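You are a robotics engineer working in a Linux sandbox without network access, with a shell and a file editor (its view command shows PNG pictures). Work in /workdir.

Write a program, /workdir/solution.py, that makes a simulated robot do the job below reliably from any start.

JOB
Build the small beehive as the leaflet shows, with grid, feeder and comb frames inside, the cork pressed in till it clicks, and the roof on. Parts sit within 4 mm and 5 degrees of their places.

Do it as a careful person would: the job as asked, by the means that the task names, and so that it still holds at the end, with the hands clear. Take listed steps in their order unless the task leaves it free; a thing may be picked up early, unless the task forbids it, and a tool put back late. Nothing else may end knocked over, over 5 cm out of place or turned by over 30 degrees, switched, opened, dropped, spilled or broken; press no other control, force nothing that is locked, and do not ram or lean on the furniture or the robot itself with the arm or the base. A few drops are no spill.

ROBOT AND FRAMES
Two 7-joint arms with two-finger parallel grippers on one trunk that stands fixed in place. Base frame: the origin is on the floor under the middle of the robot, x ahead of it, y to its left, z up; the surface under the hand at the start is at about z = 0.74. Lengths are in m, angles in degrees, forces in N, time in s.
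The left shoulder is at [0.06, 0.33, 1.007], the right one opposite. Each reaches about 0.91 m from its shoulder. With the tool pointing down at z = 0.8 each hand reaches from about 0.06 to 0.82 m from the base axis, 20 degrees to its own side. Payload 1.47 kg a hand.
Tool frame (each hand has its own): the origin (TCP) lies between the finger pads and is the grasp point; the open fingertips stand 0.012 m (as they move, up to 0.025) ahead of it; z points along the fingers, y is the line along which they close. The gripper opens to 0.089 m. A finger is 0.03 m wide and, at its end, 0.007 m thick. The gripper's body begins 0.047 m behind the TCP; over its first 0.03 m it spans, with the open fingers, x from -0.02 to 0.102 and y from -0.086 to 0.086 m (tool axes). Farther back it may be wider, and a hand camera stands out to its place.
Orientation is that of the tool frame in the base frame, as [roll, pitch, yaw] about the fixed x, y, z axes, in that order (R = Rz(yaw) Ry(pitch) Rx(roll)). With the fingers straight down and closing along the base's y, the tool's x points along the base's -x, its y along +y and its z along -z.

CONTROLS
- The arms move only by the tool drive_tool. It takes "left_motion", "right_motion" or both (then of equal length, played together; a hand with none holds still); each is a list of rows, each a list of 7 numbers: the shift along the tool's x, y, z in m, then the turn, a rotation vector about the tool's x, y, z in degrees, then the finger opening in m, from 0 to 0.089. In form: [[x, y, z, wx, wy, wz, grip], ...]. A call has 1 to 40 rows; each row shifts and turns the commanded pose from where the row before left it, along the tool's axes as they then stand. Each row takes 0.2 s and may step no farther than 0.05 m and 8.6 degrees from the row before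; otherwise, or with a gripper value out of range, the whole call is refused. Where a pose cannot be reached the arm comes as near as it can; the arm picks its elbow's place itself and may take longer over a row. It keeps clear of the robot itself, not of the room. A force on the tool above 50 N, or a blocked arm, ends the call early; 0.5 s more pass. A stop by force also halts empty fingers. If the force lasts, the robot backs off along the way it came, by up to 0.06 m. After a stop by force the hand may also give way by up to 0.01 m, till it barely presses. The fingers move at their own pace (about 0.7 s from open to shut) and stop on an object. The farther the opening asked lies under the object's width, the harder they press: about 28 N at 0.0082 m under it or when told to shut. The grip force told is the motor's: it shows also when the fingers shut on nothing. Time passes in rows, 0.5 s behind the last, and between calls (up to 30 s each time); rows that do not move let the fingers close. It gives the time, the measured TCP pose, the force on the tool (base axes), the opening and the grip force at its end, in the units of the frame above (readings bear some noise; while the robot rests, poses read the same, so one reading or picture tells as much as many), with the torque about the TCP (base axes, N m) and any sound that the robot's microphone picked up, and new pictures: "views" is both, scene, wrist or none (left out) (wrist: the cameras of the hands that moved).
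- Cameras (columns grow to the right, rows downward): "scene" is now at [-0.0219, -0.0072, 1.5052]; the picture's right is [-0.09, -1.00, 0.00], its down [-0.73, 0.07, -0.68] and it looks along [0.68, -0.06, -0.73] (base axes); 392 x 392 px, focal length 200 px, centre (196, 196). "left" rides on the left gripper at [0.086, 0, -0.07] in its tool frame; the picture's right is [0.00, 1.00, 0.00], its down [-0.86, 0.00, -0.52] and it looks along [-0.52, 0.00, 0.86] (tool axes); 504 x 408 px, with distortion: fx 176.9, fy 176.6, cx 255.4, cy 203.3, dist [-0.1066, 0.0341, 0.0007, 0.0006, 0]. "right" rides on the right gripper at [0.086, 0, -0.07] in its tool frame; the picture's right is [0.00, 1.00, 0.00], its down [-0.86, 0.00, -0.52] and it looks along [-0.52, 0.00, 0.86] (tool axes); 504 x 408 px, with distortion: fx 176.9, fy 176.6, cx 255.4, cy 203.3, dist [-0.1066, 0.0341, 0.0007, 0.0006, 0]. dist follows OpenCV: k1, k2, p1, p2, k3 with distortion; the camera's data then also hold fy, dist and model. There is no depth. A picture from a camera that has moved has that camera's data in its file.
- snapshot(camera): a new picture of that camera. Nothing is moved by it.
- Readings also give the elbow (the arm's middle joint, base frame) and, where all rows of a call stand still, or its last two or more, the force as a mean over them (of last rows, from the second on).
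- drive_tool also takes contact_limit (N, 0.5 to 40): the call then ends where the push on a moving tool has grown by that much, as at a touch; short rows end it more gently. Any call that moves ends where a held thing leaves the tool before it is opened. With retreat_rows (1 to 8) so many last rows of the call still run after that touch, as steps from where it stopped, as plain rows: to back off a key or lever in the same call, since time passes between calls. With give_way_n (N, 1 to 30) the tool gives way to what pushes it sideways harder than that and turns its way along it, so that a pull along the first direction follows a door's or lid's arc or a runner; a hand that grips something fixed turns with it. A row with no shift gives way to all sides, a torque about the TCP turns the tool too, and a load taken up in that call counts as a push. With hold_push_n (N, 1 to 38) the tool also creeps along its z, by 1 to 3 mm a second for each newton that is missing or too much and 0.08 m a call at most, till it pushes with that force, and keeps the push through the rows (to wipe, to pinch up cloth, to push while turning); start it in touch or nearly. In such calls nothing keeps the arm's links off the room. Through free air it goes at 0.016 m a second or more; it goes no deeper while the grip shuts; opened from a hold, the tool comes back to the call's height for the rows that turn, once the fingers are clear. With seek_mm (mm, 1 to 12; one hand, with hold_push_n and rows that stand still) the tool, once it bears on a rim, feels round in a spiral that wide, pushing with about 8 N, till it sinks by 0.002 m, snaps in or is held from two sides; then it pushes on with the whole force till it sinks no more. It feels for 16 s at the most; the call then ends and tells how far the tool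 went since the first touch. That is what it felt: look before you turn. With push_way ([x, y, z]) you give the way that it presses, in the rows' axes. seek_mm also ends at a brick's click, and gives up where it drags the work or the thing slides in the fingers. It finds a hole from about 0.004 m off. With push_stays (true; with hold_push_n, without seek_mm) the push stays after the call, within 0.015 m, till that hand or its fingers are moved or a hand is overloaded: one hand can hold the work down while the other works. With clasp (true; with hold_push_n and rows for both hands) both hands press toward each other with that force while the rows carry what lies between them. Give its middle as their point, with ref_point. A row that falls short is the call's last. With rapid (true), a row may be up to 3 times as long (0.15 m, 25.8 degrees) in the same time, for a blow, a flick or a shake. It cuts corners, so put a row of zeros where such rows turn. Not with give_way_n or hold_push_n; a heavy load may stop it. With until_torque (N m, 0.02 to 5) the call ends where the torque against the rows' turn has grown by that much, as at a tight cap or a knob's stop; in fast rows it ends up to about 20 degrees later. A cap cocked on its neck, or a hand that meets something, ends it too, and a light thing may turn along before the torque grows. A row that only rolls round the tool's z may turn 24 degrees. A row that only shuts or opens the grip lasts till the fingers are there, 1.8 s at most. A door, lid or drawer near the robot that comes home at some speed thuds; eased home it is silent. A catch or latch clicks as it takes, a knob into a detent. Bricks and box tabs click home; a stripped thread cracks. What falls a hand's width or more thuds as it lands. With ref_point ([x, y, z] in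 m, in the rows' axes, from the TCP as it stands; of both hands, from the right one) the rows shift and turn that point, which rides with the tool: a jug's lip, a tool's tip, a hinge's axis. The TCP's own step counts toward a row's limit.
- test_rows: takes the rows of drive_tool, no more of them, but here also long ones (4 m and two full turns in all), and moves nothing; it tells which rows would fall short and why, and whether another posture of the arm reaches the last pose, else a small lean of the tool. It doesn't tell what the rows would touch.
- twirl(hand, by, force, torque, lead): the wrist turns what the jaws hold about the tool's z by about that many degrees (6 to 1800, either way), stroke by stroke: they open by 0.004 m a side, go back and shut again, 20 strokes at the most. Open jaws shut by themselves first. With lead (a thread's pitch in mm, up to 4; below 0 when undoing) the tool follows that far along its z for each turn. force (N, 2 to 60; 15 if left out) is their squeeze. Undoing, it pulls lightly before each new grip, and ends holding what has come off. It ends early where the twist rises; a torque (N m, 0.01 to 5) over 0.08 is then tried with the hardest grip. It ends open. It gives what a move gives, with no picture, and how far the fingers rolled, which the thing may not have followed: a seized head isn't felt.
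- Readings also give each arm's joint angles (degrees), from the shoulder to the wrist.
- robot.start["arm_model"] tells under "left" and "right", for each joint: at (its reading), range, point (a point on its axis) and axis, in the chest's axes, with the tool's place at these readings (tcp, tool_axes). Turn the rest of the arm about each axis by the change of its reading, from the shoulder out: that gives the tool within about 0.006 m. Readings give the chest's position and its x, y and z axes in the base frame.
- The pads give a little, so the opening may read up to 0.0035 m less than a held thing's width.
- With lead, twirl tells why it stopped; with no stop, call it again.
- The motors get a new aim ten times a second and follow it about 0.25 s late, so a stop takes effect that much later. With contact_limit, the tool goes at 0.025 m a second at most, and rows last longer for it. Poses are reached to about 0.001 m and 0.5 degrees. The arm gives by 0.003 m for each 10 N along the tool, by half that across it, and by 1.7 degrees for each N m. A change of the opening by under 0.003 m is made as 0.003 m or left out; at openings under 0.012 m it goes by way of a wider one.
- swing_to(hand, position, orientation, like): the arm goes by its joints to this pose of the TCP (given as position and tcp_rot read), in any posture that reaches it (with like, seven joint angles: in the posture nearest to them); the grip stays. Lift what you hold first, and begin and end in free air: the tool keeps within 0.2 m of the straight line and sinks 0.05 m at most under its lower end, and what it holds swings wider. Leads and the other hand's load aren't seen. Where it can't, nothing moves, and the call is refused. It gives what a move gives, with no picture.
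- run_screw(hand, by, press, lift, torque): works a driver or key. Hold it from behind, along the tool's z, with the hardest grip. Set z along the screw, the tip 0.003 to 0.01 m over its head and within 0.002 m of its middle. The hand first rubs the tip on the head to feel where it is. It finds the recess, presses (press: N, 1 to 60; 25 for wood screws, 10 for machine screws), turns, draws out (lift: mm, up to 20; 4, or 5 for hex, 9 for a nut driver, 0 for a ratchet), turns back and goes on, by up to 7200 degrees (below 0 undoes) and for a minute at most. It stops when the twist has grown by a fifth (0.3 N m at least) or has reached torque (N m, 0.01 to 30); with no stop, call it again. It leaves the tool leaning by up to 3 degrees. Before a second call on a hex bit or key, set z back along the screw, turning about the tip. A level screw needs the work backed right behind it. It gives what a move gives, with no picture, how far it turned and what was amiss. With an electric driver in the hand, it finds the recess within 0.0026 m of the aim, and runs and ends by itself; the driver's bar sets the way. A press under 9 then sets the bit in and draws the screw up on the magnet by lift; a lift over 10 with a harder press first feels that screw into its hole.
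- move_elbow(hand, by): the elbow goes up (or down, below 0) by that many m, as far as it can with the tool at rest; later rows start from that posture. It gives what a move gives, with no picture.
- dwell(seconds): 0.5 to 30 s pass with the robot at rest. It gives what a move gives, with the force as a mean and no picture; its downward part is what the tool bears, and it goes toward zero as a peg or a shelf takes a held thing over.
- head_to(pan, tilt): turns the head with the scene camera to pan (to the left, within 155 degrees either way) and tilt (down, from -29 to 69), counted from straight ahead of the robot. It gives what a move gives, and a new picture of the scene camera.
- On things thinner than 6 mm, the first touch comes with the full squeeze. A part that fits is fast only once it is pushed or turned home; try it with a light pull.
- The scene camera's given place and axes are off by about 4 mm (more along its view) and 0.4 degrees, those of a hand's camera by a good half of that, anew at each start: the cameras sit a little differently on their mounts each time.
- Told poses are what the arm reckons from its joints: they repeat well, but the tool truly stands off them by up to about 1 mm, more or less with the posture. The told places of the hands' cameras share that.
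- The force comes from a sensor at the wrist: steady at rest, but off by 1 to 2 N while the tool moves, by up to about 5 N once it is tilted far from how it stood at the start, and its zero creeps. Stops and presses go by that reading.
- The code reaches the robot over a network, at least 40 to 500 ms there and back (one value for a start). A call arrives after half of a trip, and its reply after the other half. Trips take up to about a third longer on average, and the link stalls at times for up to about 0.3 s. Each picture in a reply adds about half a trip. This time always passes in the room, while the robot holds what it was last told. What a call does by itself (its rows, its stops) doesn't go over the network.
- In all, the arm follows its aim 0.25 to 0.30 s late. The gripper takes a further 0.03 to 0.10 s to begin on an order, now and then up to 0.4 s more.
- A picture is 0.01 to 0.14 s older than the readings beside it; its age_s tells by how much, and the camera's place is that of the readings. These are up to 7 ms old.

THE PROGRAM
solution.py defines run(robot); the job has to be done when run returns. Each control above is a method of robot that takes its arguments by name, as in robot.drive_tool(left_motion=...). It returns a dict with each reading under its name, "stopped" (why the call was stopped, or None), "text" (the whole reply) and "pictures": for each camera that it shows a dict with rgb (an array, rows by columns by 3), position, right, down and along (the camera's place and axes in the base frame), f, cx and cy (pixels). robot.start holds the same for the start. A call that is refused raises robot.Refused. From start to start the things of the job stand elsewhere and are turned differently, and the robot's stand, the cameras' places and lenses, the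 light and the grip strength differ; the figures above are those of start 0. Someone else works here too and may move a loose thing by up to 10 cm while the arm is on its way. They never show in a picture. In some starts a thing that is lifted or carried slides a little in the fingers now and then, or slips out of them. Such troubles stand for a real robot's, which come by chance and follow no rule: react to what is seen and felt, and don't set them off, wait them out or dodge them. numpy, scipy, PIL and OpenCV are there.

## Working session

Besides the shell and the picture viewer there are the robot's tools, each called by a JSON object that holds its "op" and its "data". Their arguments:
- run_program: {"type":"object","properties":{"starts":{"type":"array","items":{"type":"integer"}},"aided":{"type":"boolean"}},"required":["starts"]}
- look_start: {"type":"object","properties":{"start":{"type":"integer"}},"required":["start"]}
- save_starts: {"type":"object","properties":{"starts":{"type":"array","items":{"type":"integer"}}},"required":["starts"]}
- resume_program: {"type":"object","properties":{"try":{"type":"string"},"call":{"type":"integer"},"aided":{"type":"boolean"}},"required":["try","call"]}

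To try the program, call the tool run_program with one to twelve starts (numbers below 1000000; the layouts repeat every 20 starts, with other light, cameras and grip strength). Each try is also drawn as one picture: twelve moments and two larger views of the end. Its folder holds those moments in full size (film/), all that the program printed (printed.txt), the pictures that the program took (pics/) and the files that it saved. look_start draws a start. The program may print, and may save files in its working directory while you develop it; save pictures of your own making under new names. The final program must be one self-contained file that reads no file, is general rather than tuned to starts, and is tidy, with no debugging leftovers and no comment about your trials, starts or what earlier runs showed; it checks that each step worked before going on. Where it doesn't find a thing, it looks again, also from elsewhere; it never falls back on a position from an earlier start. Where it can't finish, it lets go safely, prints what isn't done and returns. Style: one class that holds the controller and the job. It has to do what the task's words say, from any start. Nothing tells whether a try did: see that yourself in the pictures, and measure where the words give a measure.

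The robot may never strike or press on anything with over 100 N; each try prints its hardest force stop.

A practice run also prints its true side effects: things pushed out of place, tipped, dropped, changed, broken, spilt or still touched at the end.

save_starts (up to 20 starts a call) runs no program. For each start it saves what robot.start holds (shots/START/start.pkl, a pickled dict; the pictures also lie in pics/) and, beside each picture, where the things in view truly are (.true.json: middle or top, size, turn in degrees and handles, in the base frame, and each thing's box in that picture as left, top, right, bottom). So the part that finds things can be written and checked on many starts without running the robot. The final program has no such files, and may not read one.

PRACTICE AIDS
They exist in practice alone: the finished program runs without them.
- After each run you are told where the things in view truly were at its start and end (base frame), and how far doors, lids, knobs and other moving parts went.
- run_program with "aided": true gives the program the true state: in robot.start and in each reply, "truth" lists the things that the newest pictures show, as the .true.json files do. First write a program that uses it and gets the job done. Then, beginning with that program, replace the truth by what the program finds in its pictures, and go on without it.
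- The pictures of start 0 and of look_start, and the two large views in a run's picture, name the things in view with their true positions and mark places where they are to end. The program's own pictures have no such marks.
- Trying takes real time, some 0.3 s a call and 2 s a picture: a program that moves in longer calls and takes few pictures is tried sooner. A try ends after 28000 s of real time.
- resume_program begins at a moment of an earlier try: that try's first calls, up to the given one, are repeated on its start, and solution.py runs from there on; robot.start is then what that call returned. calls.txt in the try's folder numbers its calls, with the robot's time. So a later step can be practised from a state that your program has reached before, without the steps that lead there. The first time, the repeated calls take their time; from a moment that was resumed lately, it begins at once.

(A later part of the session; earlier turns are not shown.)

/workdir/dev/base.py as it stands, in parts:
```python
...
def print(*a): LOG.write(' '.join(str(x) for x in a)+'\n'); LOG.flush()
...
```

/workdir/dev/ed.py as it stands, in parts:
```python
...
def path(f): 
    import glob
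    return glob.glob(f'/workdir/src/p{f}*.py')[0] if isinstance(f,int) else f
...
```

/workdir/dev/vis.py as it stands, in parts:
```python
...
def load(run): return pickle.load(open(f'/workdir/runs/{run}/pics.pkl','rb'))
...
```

View /workdir/view/a.png

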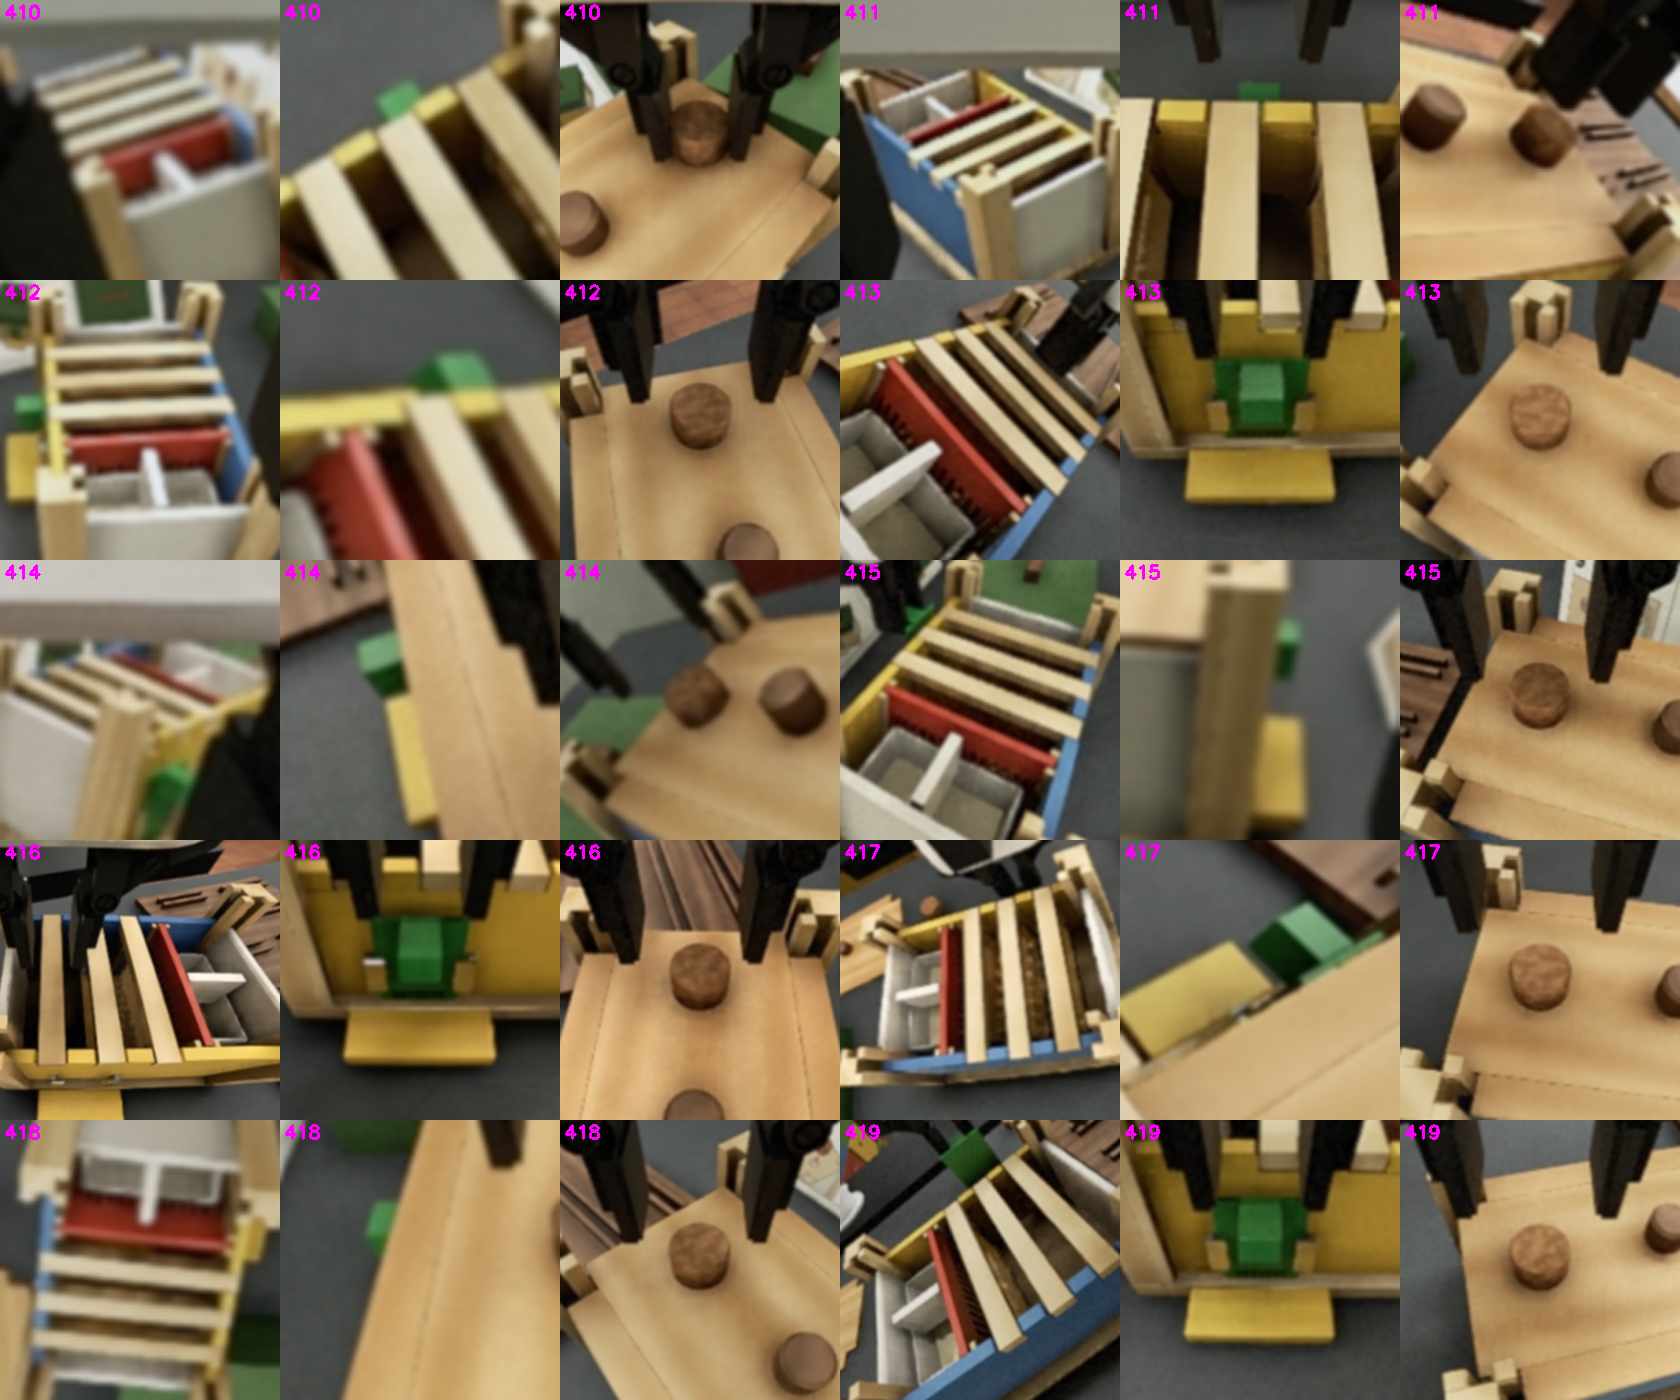

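```bash
cd /workdir; ls runs/058_start410/pics | grep png | sort -n | awk -F_ '$1>425 && $1<535' | tr '\n' ' '; echo; ls runs/058_start414/pics | grep png | sort -n | awk -F_ '$1>425 && $1<575' | tr '\n' ' '; echo; python3 - <<'E'
import glob,json,os
for s,lo,hi in((410,425,535),(414,440,575)):
    for f in sorted(glob.glob(f'runs/058_start{s}/pics/*.json'),key=lambda f:int(os.path.basename(f).split('_')[0])):
        n=int(os.path.basename(f).split('_')[0])
        if lo<n<hi: print(s,os.path.basename(f)[:-5],json.load(open(f))['position'])
E
```

```text
426_left.png 428_left.png 430_left.png 432_left.png 435_left.png 440_right.png 442_right.png 444_right.png 446_right.png 450_right.png 456_right.png 459_right.png 471_right.png 472_left.png 476_right.png 477_left.png 480_right.png 481_left.png 486_scene.png 487_scene.png 489_left.png 491_left.png 493_left.png 495_left.png 498_left.png 502_right.png 504_right.png 506_right.png 508_right.png 511_right.png 519_right.png 522_right.png 534_right.png 
429_right.png 430_left.png 435_right.png 436_left.png 439_right.png 440_left.png 449_right.png 452_right.png 456_scene.png 457_scene.png 459_left.png 461_left.png 463_left.png 465_left.png 468_left.png 472_right.png 474_right.png 476_right.png 478_right.png 482_right.png 487_right.png 490_right.png 502_right.png 503_left.png 507_right.png 508_left.png 511_right.png 512_left.png 517_scene.png 518_scene.png 520_left.png 522_left.png 524_left.png 526_left.png 529_left.png 533_right.png 535_right.png 537_right.png 539_right.png 542_right.png 548_right.png 551_right.png 562_right.png 563_left.png 567_right.png 568_left.png 
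410 426_left [0.3594, 0.4581, 1.0696]
410 428_left [0.6609, 0.4182, 1.0696]
410 430_left [0.6403, -0.0127, 1.0688]
410 432_left [0.3387, -0.011, 1.0693]
410 435_left [0.3904, 0.0987, 1.0692]
410 440_right [0.36, -0.461, 1.0695]
410 442_right [0.6616, -0.4208, 1.0693]
410 444_right [0.642, 0.0095, 1.0691]
410 446_right [0.3402, 0.0087, 1.0701]
410 450_right [0.3914, -0.1005, 1.0702]
410 456_right [0.4191, -0.329, 0.9542]
410 459_right [0.4171, -0.3297, 0.8853]
410 471_right [0.6775, -0.0401, 0.9898]
410 472_left [0.4531, 0.198, 1.0835]
410 476_right [0.6756, -0.0327, 0.9432]
410 477_left [0.4532, 0.1981, 1.0835]
410 480_right [0.6753, -0.0327, 0.9934]
410 481_left [0.4532, 0.1981, 1.0835]
410 486_scene [-0.0262, -0.0, 1.4985]
410 487_scene [-0.0262, -0.0, 1.4985]
410 489_left [0.359, 0.4595, 1.0701]
410 491_left [0.6609, 0.4193, 1.0702]
410 493_left [0.639, -0.012, 1.0704]
410 495_left [0.3392, -0.0113, 1.0691]
410 498_left [0.3903, 0.0988, 1.069]
410 502_right [0.3607, -0.4599, 1.0706]
410 504_right [0.6613, -0.4211, 1.0694]
410 506_right [0.6413, 0.0105, 1.0697]
410 508_right [0.3397, 0.0093, 1.0697]
410 511_right [0.3914, -0.1007, 1.0701]
410 519_right [0.2546, 0.1048, 0.9643]
410 522_right [0.2546, 0.1042, 0.895]
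410 534_right [0.5221, -0.0151, 0.9785]
414 449_right [0.543, -0.4062, 0.9628]
414 452_right [0.5417, -0.4076, 0.8932]
414 456_scene [-0.026, 0.0, 1.4986]
414 457_scene [-0.026, 0.0, 1.4986]
414 459_left [0.3595, 0.4593, 1.0694]
414 461_left [0.661, 0.4192, 1.07]
414 463_left [0.6404, -0.012, 1.0699]
414 465_left [0.3405, -0.0114, 1.0696]
414 468_left [0.3912, 0.0987, 1.0697]
414 472_right [0.3603, -0.4604, 1.0697]
414 474_right [0.6613, -0.4209, 1.0695]
414 476_right [0.6416, 0.0106, 1.0694]
414 478_right [0.3396, 0.0086, 1.0699]
414 482_right [0.3913, -0.1008, 1.0697]
414 487_right [0.4259, -0.5538, 0.9631]
414 490_right [0.4259, -0.5533, 0.8934]
414 502_right [0.6485, -0.2125, 0.9976]
414 503_left [0.6132, 0.1194, 1.0845]
414 507_right [0.6475, -0.2104, 0.9489]
414 508_left [0.6132, 0.1194, 1.0845]
414 511_right [0.6473, -0.2104, 0.9986]
414 512_left [0.6132, 0.1194, 1.0845]
414 517_scene [-0.026, 0.0, 1.4986]
414 518_scene [-0.026, 0.0, 1.4986]
414 520_left [0.3597, 0.4593, 1.0699]
414 522_left [0.6609, 0.4195, 1.07]
414 524_left [0.6414, -0.0117, 1.0688]
414 526_left [0.34, -0.0116, 1.0692]
414 529_left [0.3915, 0.0987, 1.0693]
414 533_right [0.3595, -0.4609, 1.0709]
414 535_right [0.6607, -0.4205, 1.0707]
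414 537_right [0.6409, 0.0102, 1.0701]
414 539_right [0.3398, 0.0096, 1.0704]
414 542_right [0.3916, -0.1008, 1.0702]
414 548_right [0.4662, -0.1719, 0.9654]
414 551_right [0.4676, -0.1699, 0.8947]
414 562_right [0.5984, -0.2637, 0.9787]
414 563_left [0.7656, 0.0073, 0.9705]
414 567_right [0.5988, -0.262, 0.9518]
414 568_left [0.7656, 0.0073, 0.9704]
```

```bash
cd /workdir && python3 - <<'E'
import glob,os,cv2,numpy as np
def last(s,n):
    F=sorted(glob.glob(f'runs/058_start{s}/pics/*.png'),key=lambda f:int(os.path.basename(f).split('_')[0]))
    return [f for f in F if int(os.path.basename(f).split('_')[0])<n]
A=last(410,426); print([os.path.basename(f) for f in A[-7:]])
A=[f for f in A if 'right' in f][-2:]+['runs/058_start410/pics/459_right.png']+[f'runs/058_start414/pics/{n}_right.png' for n in(449,452,490)]
cv2.imwrite('view/a.png',np.vstack([np.hstack([cv2.imread(f)[::-1,::-1] for f in A[i:i+3]]) for i in(0,3)]))
E
```

```text
['399_left.png', '402_right.png', '403_left.png', '413_left.png', '416_left.png', '423_scene.png', '424_scene.png']
```

View /workdir/view/a.png

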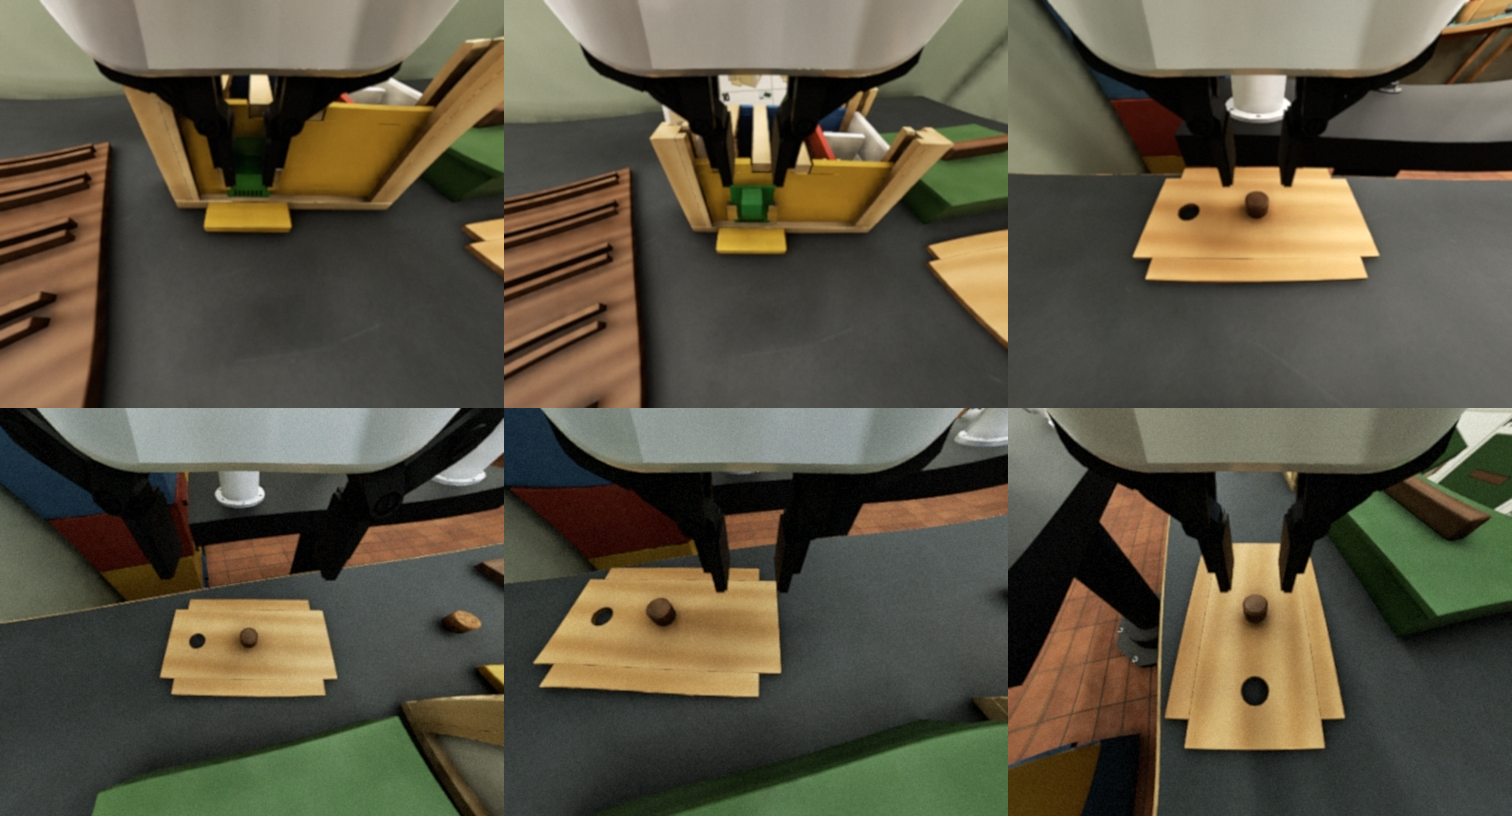

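```bash
cd /workdir && python3 - <<'E'
import glob,os,cv2,numpy as np,json
A=[f'runs/058_start410/pics/{n}.png' for n in('413_left','416_left','456_right')]
for f in A: print(json.load(open(f[:-4]+'.json'))['position'])
cv2.imwrite('view/a.png',np.hstack([cv2.imread(f)[::-1,::-1] for f in A]))
E
```

```text
[0.4692, -0.2756, 0.9626]
[0.47, -0.2766, 0.8918]
[0.4191, -0.329, 0.9542]
```

View /workdir/view/a.png

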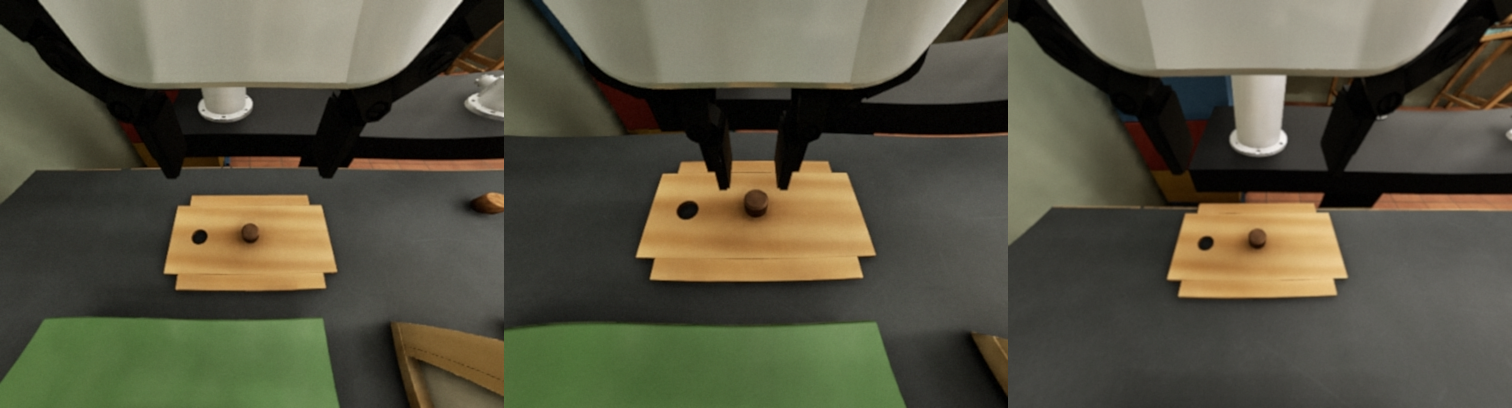

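```bash
cd /workdir && cmp solution.py dev/final_v6.py && echo same
```

```text
same
```

{"op": "run_program", "data": {"starts": [420,421,422,423,424,425,426,427,428,429]}}

```text
start 420: the program ran to its end; ended at 1910 s after 788 calls; force stops 0; side effects: none; picture: runs/059_start420/film.png
truly, at the start (base frame, m): hive floor middle [0.59, -0.112, 0.807], turned 76.0 degrees; yellow hive wall middle [0.601, 0.184, 0.8], turned -100.0 degrees; blue hive wall middle [0.663, 0.173, 0.8], turned -100.0 degrees; white hive wall middle [0.552, 0.308, 0.8], turned -100.0 degrees; white hive wall middle [0.527, 0.162, 0.8], turned -100.0 degrees; red queen grid middle [0.487, 0.319, 0.799], turned -100.0 degrees; comb frame middle [0.462, 0.173, 0.796], turned -100.0 degrees; comb frame middle [0.422, 0.33, 0.796], turned -100.0 degrees; comb frame middle [0.397, 0.184, 0.796], turned -100.0 degrees; green entrance gate middle [0.732, 0.336, 0.754], turned -83.0 degrees; bee feeder middle [0.392, -0.117, 0.782], turned -176.0 degrees; inner cover middle [0.4, -0.442, 0.753], turned -92.0 degrees; hive roof middle [0.613, -0.436, 0.775], turned -85.0 degrees; cork middle [0.409, -0.238, 0.752], turned 71.0 degrees; panel board middle [0.54, 0.235, 0.771], turned -100.0 degrees
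truly, at the end (base frame, m): hive floor middle [0.588, -0.111, 0.807], turned 77.0 degrees; yellow hive wall middle [0.635, -0.121, 0.8], turned 77.0 degrees; blue hive wall middle [0.515, -0.095, 0.8], turned 77.0 degrees; white hive wall middle [0.597, -0.009, 0.8], turned 167.0 degrees; white hive wall middle [0.551, -0.207, 0.8], turned 167.0 degrees; red queen grid middle [0.574, 0.349, 0.784], turned -118.0 degrees; comb frame middle [0.554, 0.203, 0.796], turned -118.0 degrees; comb frame middle [0.547, 0.373, 0.794], turned -118.0 degrees; comb frame middle [0.496, 0.234, 0.796], turned -118.0 degrees; green entrance gate middle [0.828, 0.304, 0.754], turned -17.0 degrees; bee feeder middle [0.392, -0.117, 0.782], turned -176.0 degrees; inner cover middle [0.4, -0.442, 0.753], turned -92.0 degrees; hive roof middle [0.613, -0.436, 0.775], turned -85.0 degrees; cork middle [0.409, -0.238, 0.752], turned 71.0 degrees
Setback: the yellow wall has left the fingers.
Setback: the yellow wall has left the fingers.
Setback: the fingers have missed the yellow wall.
Setback: the grid has left the fingers.
Setback: the grid lay where it could not be gripped.
Setback: the fingers have met something on their way to the grid.
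Setback: the grid lay where it could not be gripped.
Setback: there is no way to fetch the grid.
Setback: the grid lay where it could not be gripped.
Setback: the grid lay where it could not be gripped.
Setback: the fingers have met something on their way to the grid.
Setback: the grid lay where it could not be gripped.
Setback: the grid lay where it could not be gripped.
Setback: the grid lay where it could not be gripped.
Setback: the grid lay where it could not be gripped.
Stopped: the grid could not be built in.
Not done: grid, feeder, frame 1, frame 2, frame 3, gate, cover, cork, roof.

start 421: the program ran to its end; ended at 929 s after 490 calls; force stops 0; side effects: none; picture: runs/059_start421/film.png
truly, at the start (base frame, m): hive floor middle [0.528, -0.107, 0.807], turned -106.0 degrees; yellow hive wall middle [0.568, 0.174, 0.8], turned -91.0 degrees; blue hive wall middle [0.631, 0.172, 0.8], turned -91.0 degrees; white hive wall middle [0.501, 0.289, 0.8], turned -91.0 degrees; white hive wall middle [0.498, 0.141, 0.8], turned -91.0 degrees; red queen grid middle [0.436, 0.291, 0.799], turned -91.0 degrees; comb frame middle [0.432, 0.143, 0.796], turned -91.0 degrees; comb frame middle [0.37, 0.292, 0.796], turned -91.0 degrees; comb frame middle [0.366, 0.144, 0.796], turned -91.0 degrees; green entrance gate middle [0.425, 0.415, 0.754], turned -149.0 degrees; bee feeder middle [0.336, -0.045, 0.782], turned 177.0 degrees; inner cover middle [0.416, -0.376, 0.753], turned -89.0 degrees; hive roof middle [0.649, -0.445, 0.775], turned -179.0 degrees; cork middle [0.308, -0.226, 0.752], turned -160.0 degrees; panel board middle [0.5, 0.215, 0.771], turned -91.0 degrees; leaflet middle [0.809, -0.083, 0.873], turned -88.0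 degrees
truly, at the end (base frame, m): hive floor middle [0.528, -0.107, 0.807], turned -106.0 degrees; yellow hive wall middle [0.482, -0.093, 0.8], turned -106.0 degrees; white hive wall middle [0.571, -0.013, 0.8], turned 164.0 degrees; white hive wall middle [0.514, -0.209, 0.8], turned 164.0 degrees; green entrance gate middle [0.478, -0.051, 0.788], turned -106.0 degrees; hive roof middle [0.542, -0.109, 0.87], turned -106.0 degrees
The hive is built.

start 422: the program ran to its end; ended at 1529 s after 719 calls; force stops 0; side effects: none; picture: runs/059_start422/film.png
truly, at the start (base frame, m): hive floor middle [0.715, -0.077, 0.807], turned -94.0 degrees; yellow hive wall middle [0.725, 0.187, 0.8], turned -94.0 degrees; blue hive wall middle [0.788, 0.183, 0.8], turned -94.0 degrees; white hive wall middle [0.664, 0.306, 0.8], turned -94.0 degrees; white hive wall middle [0.654, 0.158, 0.8], turned -94.0 degrees; red queen grid middle [0.598, 0.311, 0.799], turned -94.0 degrees; comb frame middle [0.588, 0.163, 0.796], turned -94.0 degrees; comb frame middle [0.532, 0.315, 0.796], turned -94.0 degrees; comb frame middle [0.522, 0.168, 0.796], turned -94.0 degrees; green entrance gate middle [0.47, 0.222, 0.745], turned -4.0 degrees; bee feeder middle [0.528, -0.117, 0.782], turned 140.0 degrees; inner cover middle [0.508, -0.421, 0.753], turned -91.0 degrees; hive roof middle [0.701, -0.409, 0.775], turned -102.0 degrees; cork middle [0.469, -0.261, 0.752], turned 20.0 degrees; panel board middle [0.659, 0.232, 0.771], turned -94.0 degrees
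truly, at the end (base frame, m): hive floor middle [0.674, -0.079, 0.807], turned -94.0 degrees; yellow hive wall middle [0.625, -0.076, 0.8], turned -94.0 degrees; white hive wall middle [0.696, 0.021, 0.8], turned 176.0 degrees; white hive wall middle [0.681, -0.182, 0.8], turned 176.0 degrees; green entrance gate middle [0.612, -0.035, 0.788], turned -94.0 degrees; hive roof middle [0.689, -0.081, 0.87], turned -94.0 degrees
Setback: the frame 1 has moved.
Setback: the fingers have missed the cover.
The hive is built.

start 423: the program ran to its end; ended at 1030 s after 529 calls; force stops 0; side effects: none; picture: runs/059_start423/film.png
truly, at the start (base frame, m): hive floor middle [0.5, -0.196, 0.807], turned -89.0 degrees; yellow hive wall middle [0.561, 0.059, 0.8], turned -89.0 degrees; blue hive wall middle [0.624, 0.06, 0.8], turned -89.0 degrees; white hive wall middle [0.49, 0.172, 0.8], turned -89.0 degrees; white hive wall middle [0.492, 0.024, 0.8], turned -89.0 degrees; red queen grid middle [0.424, 0.171, 0.799], turned -89.0 degrees; comb frame middle [0.426, 0.023, 0.796], turned -89.0 degrees; comb frame middle [0.358, 0.17, 0.796], turned -89.0 degrees; comb frame middle [0.36, 0.022, 0.796], turned -89.0 degrees; green entrance gate middle [0.664, 0.2, 0.75], turned 163.0 degrees; bee feeder middle [0.329, -0.247, 0.782], turned -67.0 degrees; inner cover middle [0.324, -0.519, 0.753], turned -92.0 degrees; hive roof middle [0.56, -0.49, 0.775], turned -112.0 degrees; cork middle [0.638, -0.262, 0.752], turned 176.0 degrees; panel board middle [0.491, 0.098, 0.771], turned -89.0 degrees; leaflet middle [0.782, -0.103, 0.873], turned -87.0 degrees
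truly, at the end (base frame, m): hive floor middle [0.5, -0.196, 0.807], turned -89.0 degrees; yellow hive wall middle [0.453, -0.196, 0.8], turned -89.0 degrees; white hive wall middle [0.519, -0.297, 0.8], turned -179.0 degrees; white hive wall middle [0.513, -0.093, 0.8], turned -179.0 degrees; green entrance gate middle [0.436, -0.157, 0.788], turned -89.0 degrees; hive roof middle [0.516, -0.196, 0.87], turned -89.0 degrees
Setback: the roof is not where it was.
The hive is built.

start 424: the program ran to its end; ended at 1040 s after 543 calls; force stops 0; side effects: none; picture: runs/059_start424/film.png
truly, at the start (base frame, m): hive floor middle [0.586, -0.088, 0.807], turned -4.0 degrees; yellow hive wall middle [0.682, 0.172, 0.8], turned -88.0 degrees; blue hive wall middle [0.745, 0.175, 0.8], turned -88.0 degrees; white hive wall middle [0.609, 0.284, 0.8], turned -88.0 degrees; white hive wall middle [0.614, 0.136, 0.8], turned -88.0 degrees; red queen grid middle [0.543, 0.281, 0.799], turned -88.0 degrees; comb frame middle [0.548, 0.134, 0.796], turned -88.0 degrees; comb frame middle [0.477, 0.279, 0.796], turned -88.0 degrees; comb frame middle [0.482, 0.131, 0.796], turned -88.0 degrees; bee feeder middle [0.394, -0.187, 0.782], turned 161.0 degrees; inner cover middle [0.446, -0.393, 0.753], turned -86.0 degrees; hive roof middle [0.698, -0.439, 0.775], turned 175.0 degrees; cork middle [0.74, -0.17, 0.752], turned 167.0 degrees
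truly, at the end (base frame, m): hive floor middle [0.586, -0.088, 0.807], turned -4.0 degrees; yellow hive wall middle [0.583, -0.137, 0.8], turned -4.0 degrees; blue hive wall middle [0.593, -0.014, 0.8], turned -4.0 degrees; white hive wall middle [0.485, -0.065, 0.8], turned -94.0 degrees; green entrance gate middle [0.542, -0.149, 0.788], turned -4.0 degrees; hive roof middle [0.587, -0.074, 0.87], turned 176.0 degrees
Setback: the gate has left the fingers.
The hive is built.

start 425: the program ran to its end; ended at 1148 s after 533 calls; force stops 0; side effects: none; picture: runs/059_start425/film.png
truly, at the start (base frame, m): hive floor middle [0.524, -0.207, 0.807], turned -74.0 degrees; yellow hive wall middle [0.53, 0.088, 0.8], turned -92.0 degrees; blue hive wall middle [0.594, 0.086, 0.8], turned -92.0 degrees; white hive wall middle [0.465, 0.204, 0.8], turned -92.0 degrees; white hive wall middle [0.46, 0.056, 0.8], turned -92.0 degrees; red queen grid middle [0.399, 0.206, 0.799], turned -92.0 degrees; comb frame middle [0.394, 0.058, 0.796], turned -92.0 degrees; comb frame middle [0.333, 0.209, 0.796], turned -92.0 degrees; comb frame middle [0.328, 0.061, 0.796], turned -92.0 degrees; green entrance gate middle [0.583, 0.328, 0.754], turned -71.0 degrees; bee feeder middle [0.33, -0.097, 0.782], turned -82.0 degrees; inner cover middle [0.35, -0.552, 0.753], turned -80.0 degrees; hive roof middle [0.584, -0.528, 0.775], turned 84.0 degrees; cork middle [0.333, -0.306, 0.752], turned -129.0 degrees; panel board middle [0.463, 0.13, 0.771], turned -92.0 degrees; leaflet middle [0.793, -0.155, 0.873], turned -95.0 degrees
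truly, at the end (base frame, m): hive floor middle [0.526, -0.206, 0.807], turned -75.0 degrees; yellow hive wall middle [0.48, -0.219, 0.8], turned -75.0 degrees; blue hive wall middle [0.598, -0.187, 0.8], turned -75.0 degrees; white hive wall middle [0.514, -0.103, 0.8], turned -165.0 degrees; green entrance gate middle [0.455, -0.185, 0.788], turned -75.0 degrees; hive roof middle [0.541, -0.202, 0.87], turned 105.0 degrees
Setback: the feeder has left the fingers.
The hive is built.

start 426: the program ran to its end; ended at 1357 s after 695 calls; force stops 0; side effects: none; picture: runs/059_start426/film.png
truly, at the start (base frame, m): hive floor middle [0.539, -0.062, 0.807], turned -88.0 degrees; yellow hive wall middle [0.523, 0.192, 0.8], turned -91.0 degrees; blue hive wall middle [0.586, 0.191, 0.8], turned -91.0 degrees; white hive wall middle [0.455, 0.307, 0.8], turned -91.0 degrees; white hive wall middle [0.454, 0.159, 0.8], turned -91.0 degrees; red queen grid middle [0.389, 0.307, 0.799], turned -91.0 degrees; comb frame middle [0.388, 0.159, 0.796], turned -91.0 degrees; comb frame middle [0.323, 0.308, 0.796], turned -91.0 degrees; comb frame middle [0.322, 0.16, 0.796], turned -91.0 degrees; green entrance gate middle [0.608, 0.437, 0.745], turned -167.0 degrees; bee feeder middle [0.333, -0.021, 0.782], turned 15.0 degrees; inner cover middle [0.414, -0.36, 0.753], turned -71.0 degrees; hive roof middle [0.687, -0.375, 0.775], turned 178.0 degrees; cork middle [0.385, -0.178, 0.752], turned -20.0 degrees; panel board middle [0.454, 0.233, 0.771], turned -91.0 degrees
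truly, at the end (base frame, m): hive floor middle [0.538, -0.062, 0.807], turned -87.0 degrees; yellow hive wall middle [0.49, -0.064, 0.8], turned -87.0 degrees; white hive wall middle [0.549, 0.04, 0.8], turned -177.0 degrees; green entrance gate middle [0.472, -0.025, 0.788], turned -87.0 degrees; hive roof middle [0.552, -0.06, 0.87], turned -87.0 degrees; panel board middle [0.454, 0.233, 0.771], turned -91.0 degrees
Setback: the frame 2 has left the fingers.
Setback: the gate has left the fingers.
Setback: the fingers have missed the cover.
The hive is built.

start 427: the program ran to its end; ended at 1268 s after 617 calls; force stops 0; side effects: none; picture: runs/059_start427/film.png
truly, at the start (base frame, m): hive floor middle [0.544, -0.224, 0.807], turned 167.0 degrees; yellow hive wall middle [0.542, 0.035, 0.8], turned -102.0 degrees; blue hive wall middle [0.604, 0.022, 0.8], turned -102.0 degrees; white hive wall middle [0.497, 0.161, 0.8], turned -102.0 degrees; white hive wall middle [0.467, 0.016, 0.8], turned -102.0 degrees; red queen grid middle [0.433, 0.174, 0.799], turned -102.0 degrees; comb frame middle [0.403, 0.029, 0.796], turned -102.0 degrees; comb frame middle [0.368, 0.187, 0.796], turned -102.0 degrees; comb frame middle [0.338, 0.043, 0.796], turned -102.0 degrees; green entrance gate middle [0.657, 0.194, 0.754], turned -15.0 degrees; bee feeder middle [0.343, -0.2, 0.782], turned -20.0 degrees; inner cover middle [0.337, -0.466, 0.753], turned -92.0 degrees; hive roof middle [0.557, -0.514, 0.775], turned -80.0 degrees; cork middle [0.323, -0.305, 0.752], turned 65.0 degrees; panel board middle [0.482, 0.088, 0.771], turned -102.0 degrees
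truly, at the end (base frame, m): hive floor middle [0.545, -0.225, 0.807], turned 167.0 degrees; yellow hive wall middle [0.555, -0.178, 0.8], turned 167.0 degrees; blue hive wall middle [0.528, -0.298, 0.8], turned 167.0 degrees; white hive wall middle [0.442, -0.216, 0.8], turned -103.0 degrees; green entrance gate middle [0.598, -0.172, 0.788], turned 167.0 degrees; hive roof middle [0.542, -0.241, 0.87], turned -13.0 degrees
Setback: the blue wall has left the fingers.
Setback: the white wall 2 has left the fingers.
The hive is built.

start 428: the program ran to its end; ended at 1737 s after 753 calls; force stops 0; side effects: none; picture: runs/059_start428/film.png
truly, at the start (base frame, m): hive floor middle [0.642, -0.154, 0.807], turned 104.0 degrees; yellow hive wall middle [0.627, 0.14, 0.8], turned -86.0 degrees; blue hive wall middle [0.691, 0.144, 0.8], turned -86.0 degrees; white hive wall middle [0.551, 0.249, 0.8], turned -86.0 degrees; white hive wall middle [0.561, 0.101, 0.8], turned -86.0 degrees; red queen grid middle [0.485, 0.244, 0.799], turned -86.0 degrees; comb frame middle [0.495, 0.097, 0.796], turned -86.0 degrees; comb frame middle [0.419, 0.24, 0.796], turned -86.0 degrees; comb frame middle [0.429, 0.092, 0.796], turned -86.0 degrees; green entrance gate middle [0.654, 0.401, 0.745], turned -66.0 degrees; bee feeder middle [0.453, -0.052, 0.782], turned -120.0 degrees; inner cover middle [0.47, -0.436, 0.753], turned 93.0 degrees; hive roof middle [0.698, -0.433, 0.775], turned -172.0 degrees; cork middle [0.413, -0.169, 0.752], turned -138.0 degrees; panel board middle [0.556, 0.175, 0.771], turned -86.0 degrees
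truly, at the end (base frame, m): hive floor middle [0.607, -0.151, 0.807], turned 105.0 degrees; yellow hive wall middle [0.654, -0.137, 0.8], turned 105.0 degrees; blue hive wall middle [0.535, -0.17, 0.8], turned 105.0 degrees; green entrance gate middle [0.679, -0.172, 0.788], turned 105.0 degrees; hive roof middle [0.593, -0.156, 0.87], turned -75.0 degrees
Setback: the frame 3 has left the fingers.
Setback: the gate has left the fingers.
Setback: the cork or the hive is not where it should be.
The hive is built.

start 429: the program ran to its end; ended at 896 s after 473 calls; force stops 0; side effects: none; picture: runs/059_start429/film.png
truly, at the start (base frame, m): hive floor middle [0.509, -0.044, 0.807], turned -98.0 degrees; yellow hive wall middle [0.551, 0.249, 0.8], turned -100.0 degrees; blue hive wall middle [0.613, 0.238, 0.8], turned -100.0 degrees; white hive wall middle [0.503, 0.373, 0.8], turned -100.0 degrees; white hive wall middle [0.477, 0.228, 0.8], turned -100.0 degrees; red queen grid middle [0.438, 0.385, 0.799], turned -100.0 degrees; comb frame middle [0.412, 0.239, 0.796], turned -100.0 degrees; comb frame middle [0.373, 0.397, 0.796], turned -100.0 degrees; comb frame middle [0.347, 0.251, 0.796], turned -100.0 degrees; green entrance gate middle [0.695, 0.349, 0.754], turned 152.0 degrees; bee feeder middle [0.345, -0.067, 0.782], turned -7.0 degrees; inner cover middle [0.39, -0.361, 0.753], turned -70.0 degrees; hive roof middle [0.594, -0.383, 0.775], turned 92.0 degrees; cork middle [0.668, -0.023, 0.752], turned 84.0 degrees; panel board middle [0.49, 0.301, 0.771], turned -100.0 degrees; leaflet middle [0.814, -0.036, 0.873], turned -93.0 degrees
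truly, at the end (base frame, m): hive floor middle [0.509, -0.044, 0.807], turned -98.0 degrees; yellow hive wall middle [0.462, -0.036, 0.8], turned -98.0 degrees; white hive wall middle [0.511, -0.147, 0.8], turned 172.0 degrees; green entrance gate middle [0.452, 0.006, 0.788], turned -98.0 degrees; hive roof middle [0.525, -0.045, 0.87], turned 82.0 degrees; panel board middle [0.489, 0.301, 0.771], turned -100.0 degrees
The hive is built.
```

```bash
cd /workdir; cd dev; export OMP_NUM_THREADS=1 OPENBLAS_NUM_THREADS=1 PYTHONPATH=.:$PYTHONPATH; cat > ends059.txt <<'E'
421 hive floor middle [0.528, -0.107, 0.807], turned -106.0 degrees; yellow hive wall middle [0.482, -0.093, 0.8], turned -106.0 degrees; white hive wall middle [0.571, -0.013, 0.8], turned 164.0 degrees; white hive wall middle [0.514, -0.209, 0.8], turned 164.0 degrees; green entrance gate middle [0.478, -0.051, 0.788], turned -106.0 degrees; hive roof middle [0.542, -0.109, 0.87], turned -106.0 degrees
422 hive floor middle [0.674, -0.079, 0.807], turned -94.0 degrees; yellow hive wall middle [0.625, -0.076, 0.8], turned -94.0 degrees; white hive wall middle [0.696, 0.021, 0.8], turned 176.0 degrees; white hive wall middle [0.681, -0.182, 0.8], turned 176.0 degrees; green entrance gate middle [0.612, -0.035, 0.788], turned -94.0 degrees; hive roof middle [0.689, -0.081, 0.87], turned -94.0 degrees
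423 hive floor middle [0.5, -0.196, 0.807], turned -89.0 degrees; yellow hive wall middle [0.453, -0.196, 0.8], turned -89.0 degrees; white hive wall middle [0.519, -0.297, 0.8], turned -179.0 degrees; white hive wall middle [0.513, -0.093, 0.8], turned -179.0 degrees; green entrance gate middle [0.436, -0.157, 0.788], turned -89.0 degrees; hive roof middle [0.516, -0.196, 0.87], turned -89.0 degrees
424 hive floor middle [0.586, -0.088, 0.807], turned -4.0 degrees; yellow hive wall middle [0.583, -0.137, 0.8], turned -4.0 degrees; blue hive wall middle [0.593, -0.014, 0.8], turned -4.0 degrees; white hive wall middle [0.485, -0.065, 0.8], turned -94.0 degrees; green entrance gate middle [0.542, -0.149, 0.788], turned -4.0 degrees; hive roof middle [0.587, -0.074, 0.87], turned 176.0 degrees
425 hive floor middle [0.526, -0.206, 0.807], turned -75.0 degrees; yellow hive wall middle [0.48, -0.219, 0.8], turned -75.0 degrees; blue hive wall middle [0.598, -0.187, 0.8], turned -75.0 degrees; white hive wall middle [0.514, -0.103, 0.8], turned -165.0 degrees; green entrance gate middle [0.455, -0.185, 0.788], turned -75.0 degrees; hive roof middle [0.541, -0.202, 0.87], turned 105.0 degrees
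426 hive floor middle [0.538, -0.062, 0.807], turned -87.0 degrees; yellow hive wall middle [0.49, -0.064, 0.8], turned -87.0 degrees; white hive wall middle [0.549, 0.04, 0.8], turned -177.0 degrees; green entrance gate middle [0.472, -0.025, 0.788], turned -87.0 degrees; hive roof middle [0.552, -0.06, 0.87], turned -87.0 degrees
427 hive floor middle [0.545, -0.225, 0.807], turned 167.0 degrees; yellow hive wall middle [0.555, -0.178, 0.8], turned 167.0 degrees; blue hive wall middle [0.528, -0.298, 0.8], turned 167.0 degrees; white hive wall middle [0.442, -0.216, 0.8], turned -103.0 degrees; green entrance gate middle [0.598, -0.172, 0.788], turned 167.0 degrees; hive roof middle [0.542, -0.241, 0.87], turned -13.0 degrees
428 hive floor middle [0.607, -0.151, 0.807], turned 105.0 degrees; yellow hive wall middle [0.654, -0.137, 0.8], turned 105.0 degrees; blue hive wall middle [0.535, -0.17, 0.8], turned 105.0 degrees; green entrance gate middle [0.679, -0.172, 0.788], turned 105.0 degrees; hive roof middle [0.593, -0.156, 0.87], turned -75.0 degrees
429 hive floor middle [0.509, -0.044, 0.807], turned -98.0 degrees; yellow hive wall middle [0.462, -0.036, 0.8], turned -98.0 degrees; white hive wall middle [0.511, -0.147, 0.8], turned 172.0 degrees; green entrance gate middle [0.452, 0.006, 0.788], turned -98.0 degrees; hive roof middle [0.525, -0.045, 0.87], turned 82.0 degrees
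E
python3 vf.py 059
```

```text
Still running in the background as job /tmp/bash_jobs.1000/023a65fd5495 (pid 8225).
```

View /workdir/view/a.png

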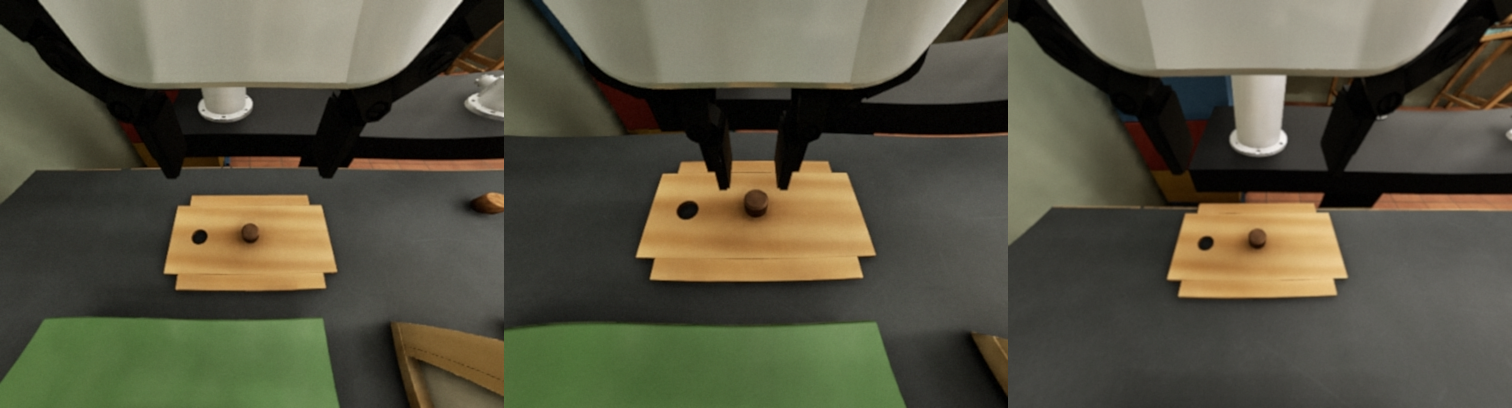

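View /workdir/runs/059_start420/film.png

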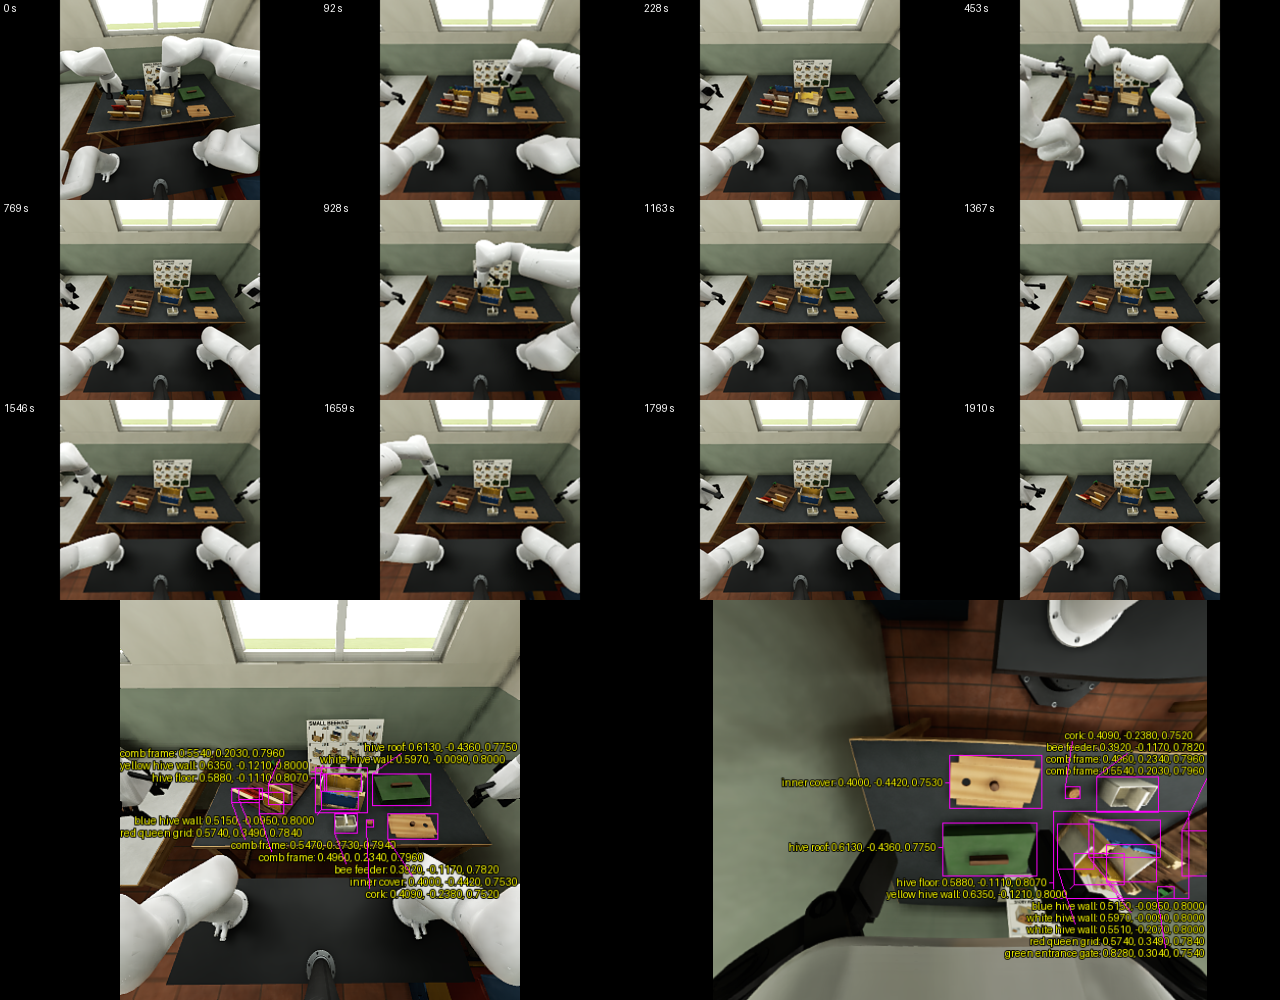

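```bash
J=/tmp/bash_jobs.1000/023a65fd5495; cat $J/rc $J/stdout $J/stderr 2>&1 | tail -50; ps aux --sort=-%mem | head -6 | cut -c1-150; free -m
```

```text
cat: /tmp/bash_jobs.1000/023a65fd5495/rc: No such file or directory
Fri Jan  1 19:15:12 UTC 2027
USER       PID %CPU %MEM    VSZ   RSS TTY      STAT START   TIME COMMAND
root         1  0.5  0.3  65436 13528 ?        S<Ll 14:20   1:36 /process_api --firecracker-init --addr 0.0.0.0:2024 --max-ws-buffer-size 32768 --bloc
               total        used        free      shared  buff/cache   available
Mem:            3984        2459        1602          13          93        1525
Swap:              0           0           0
```

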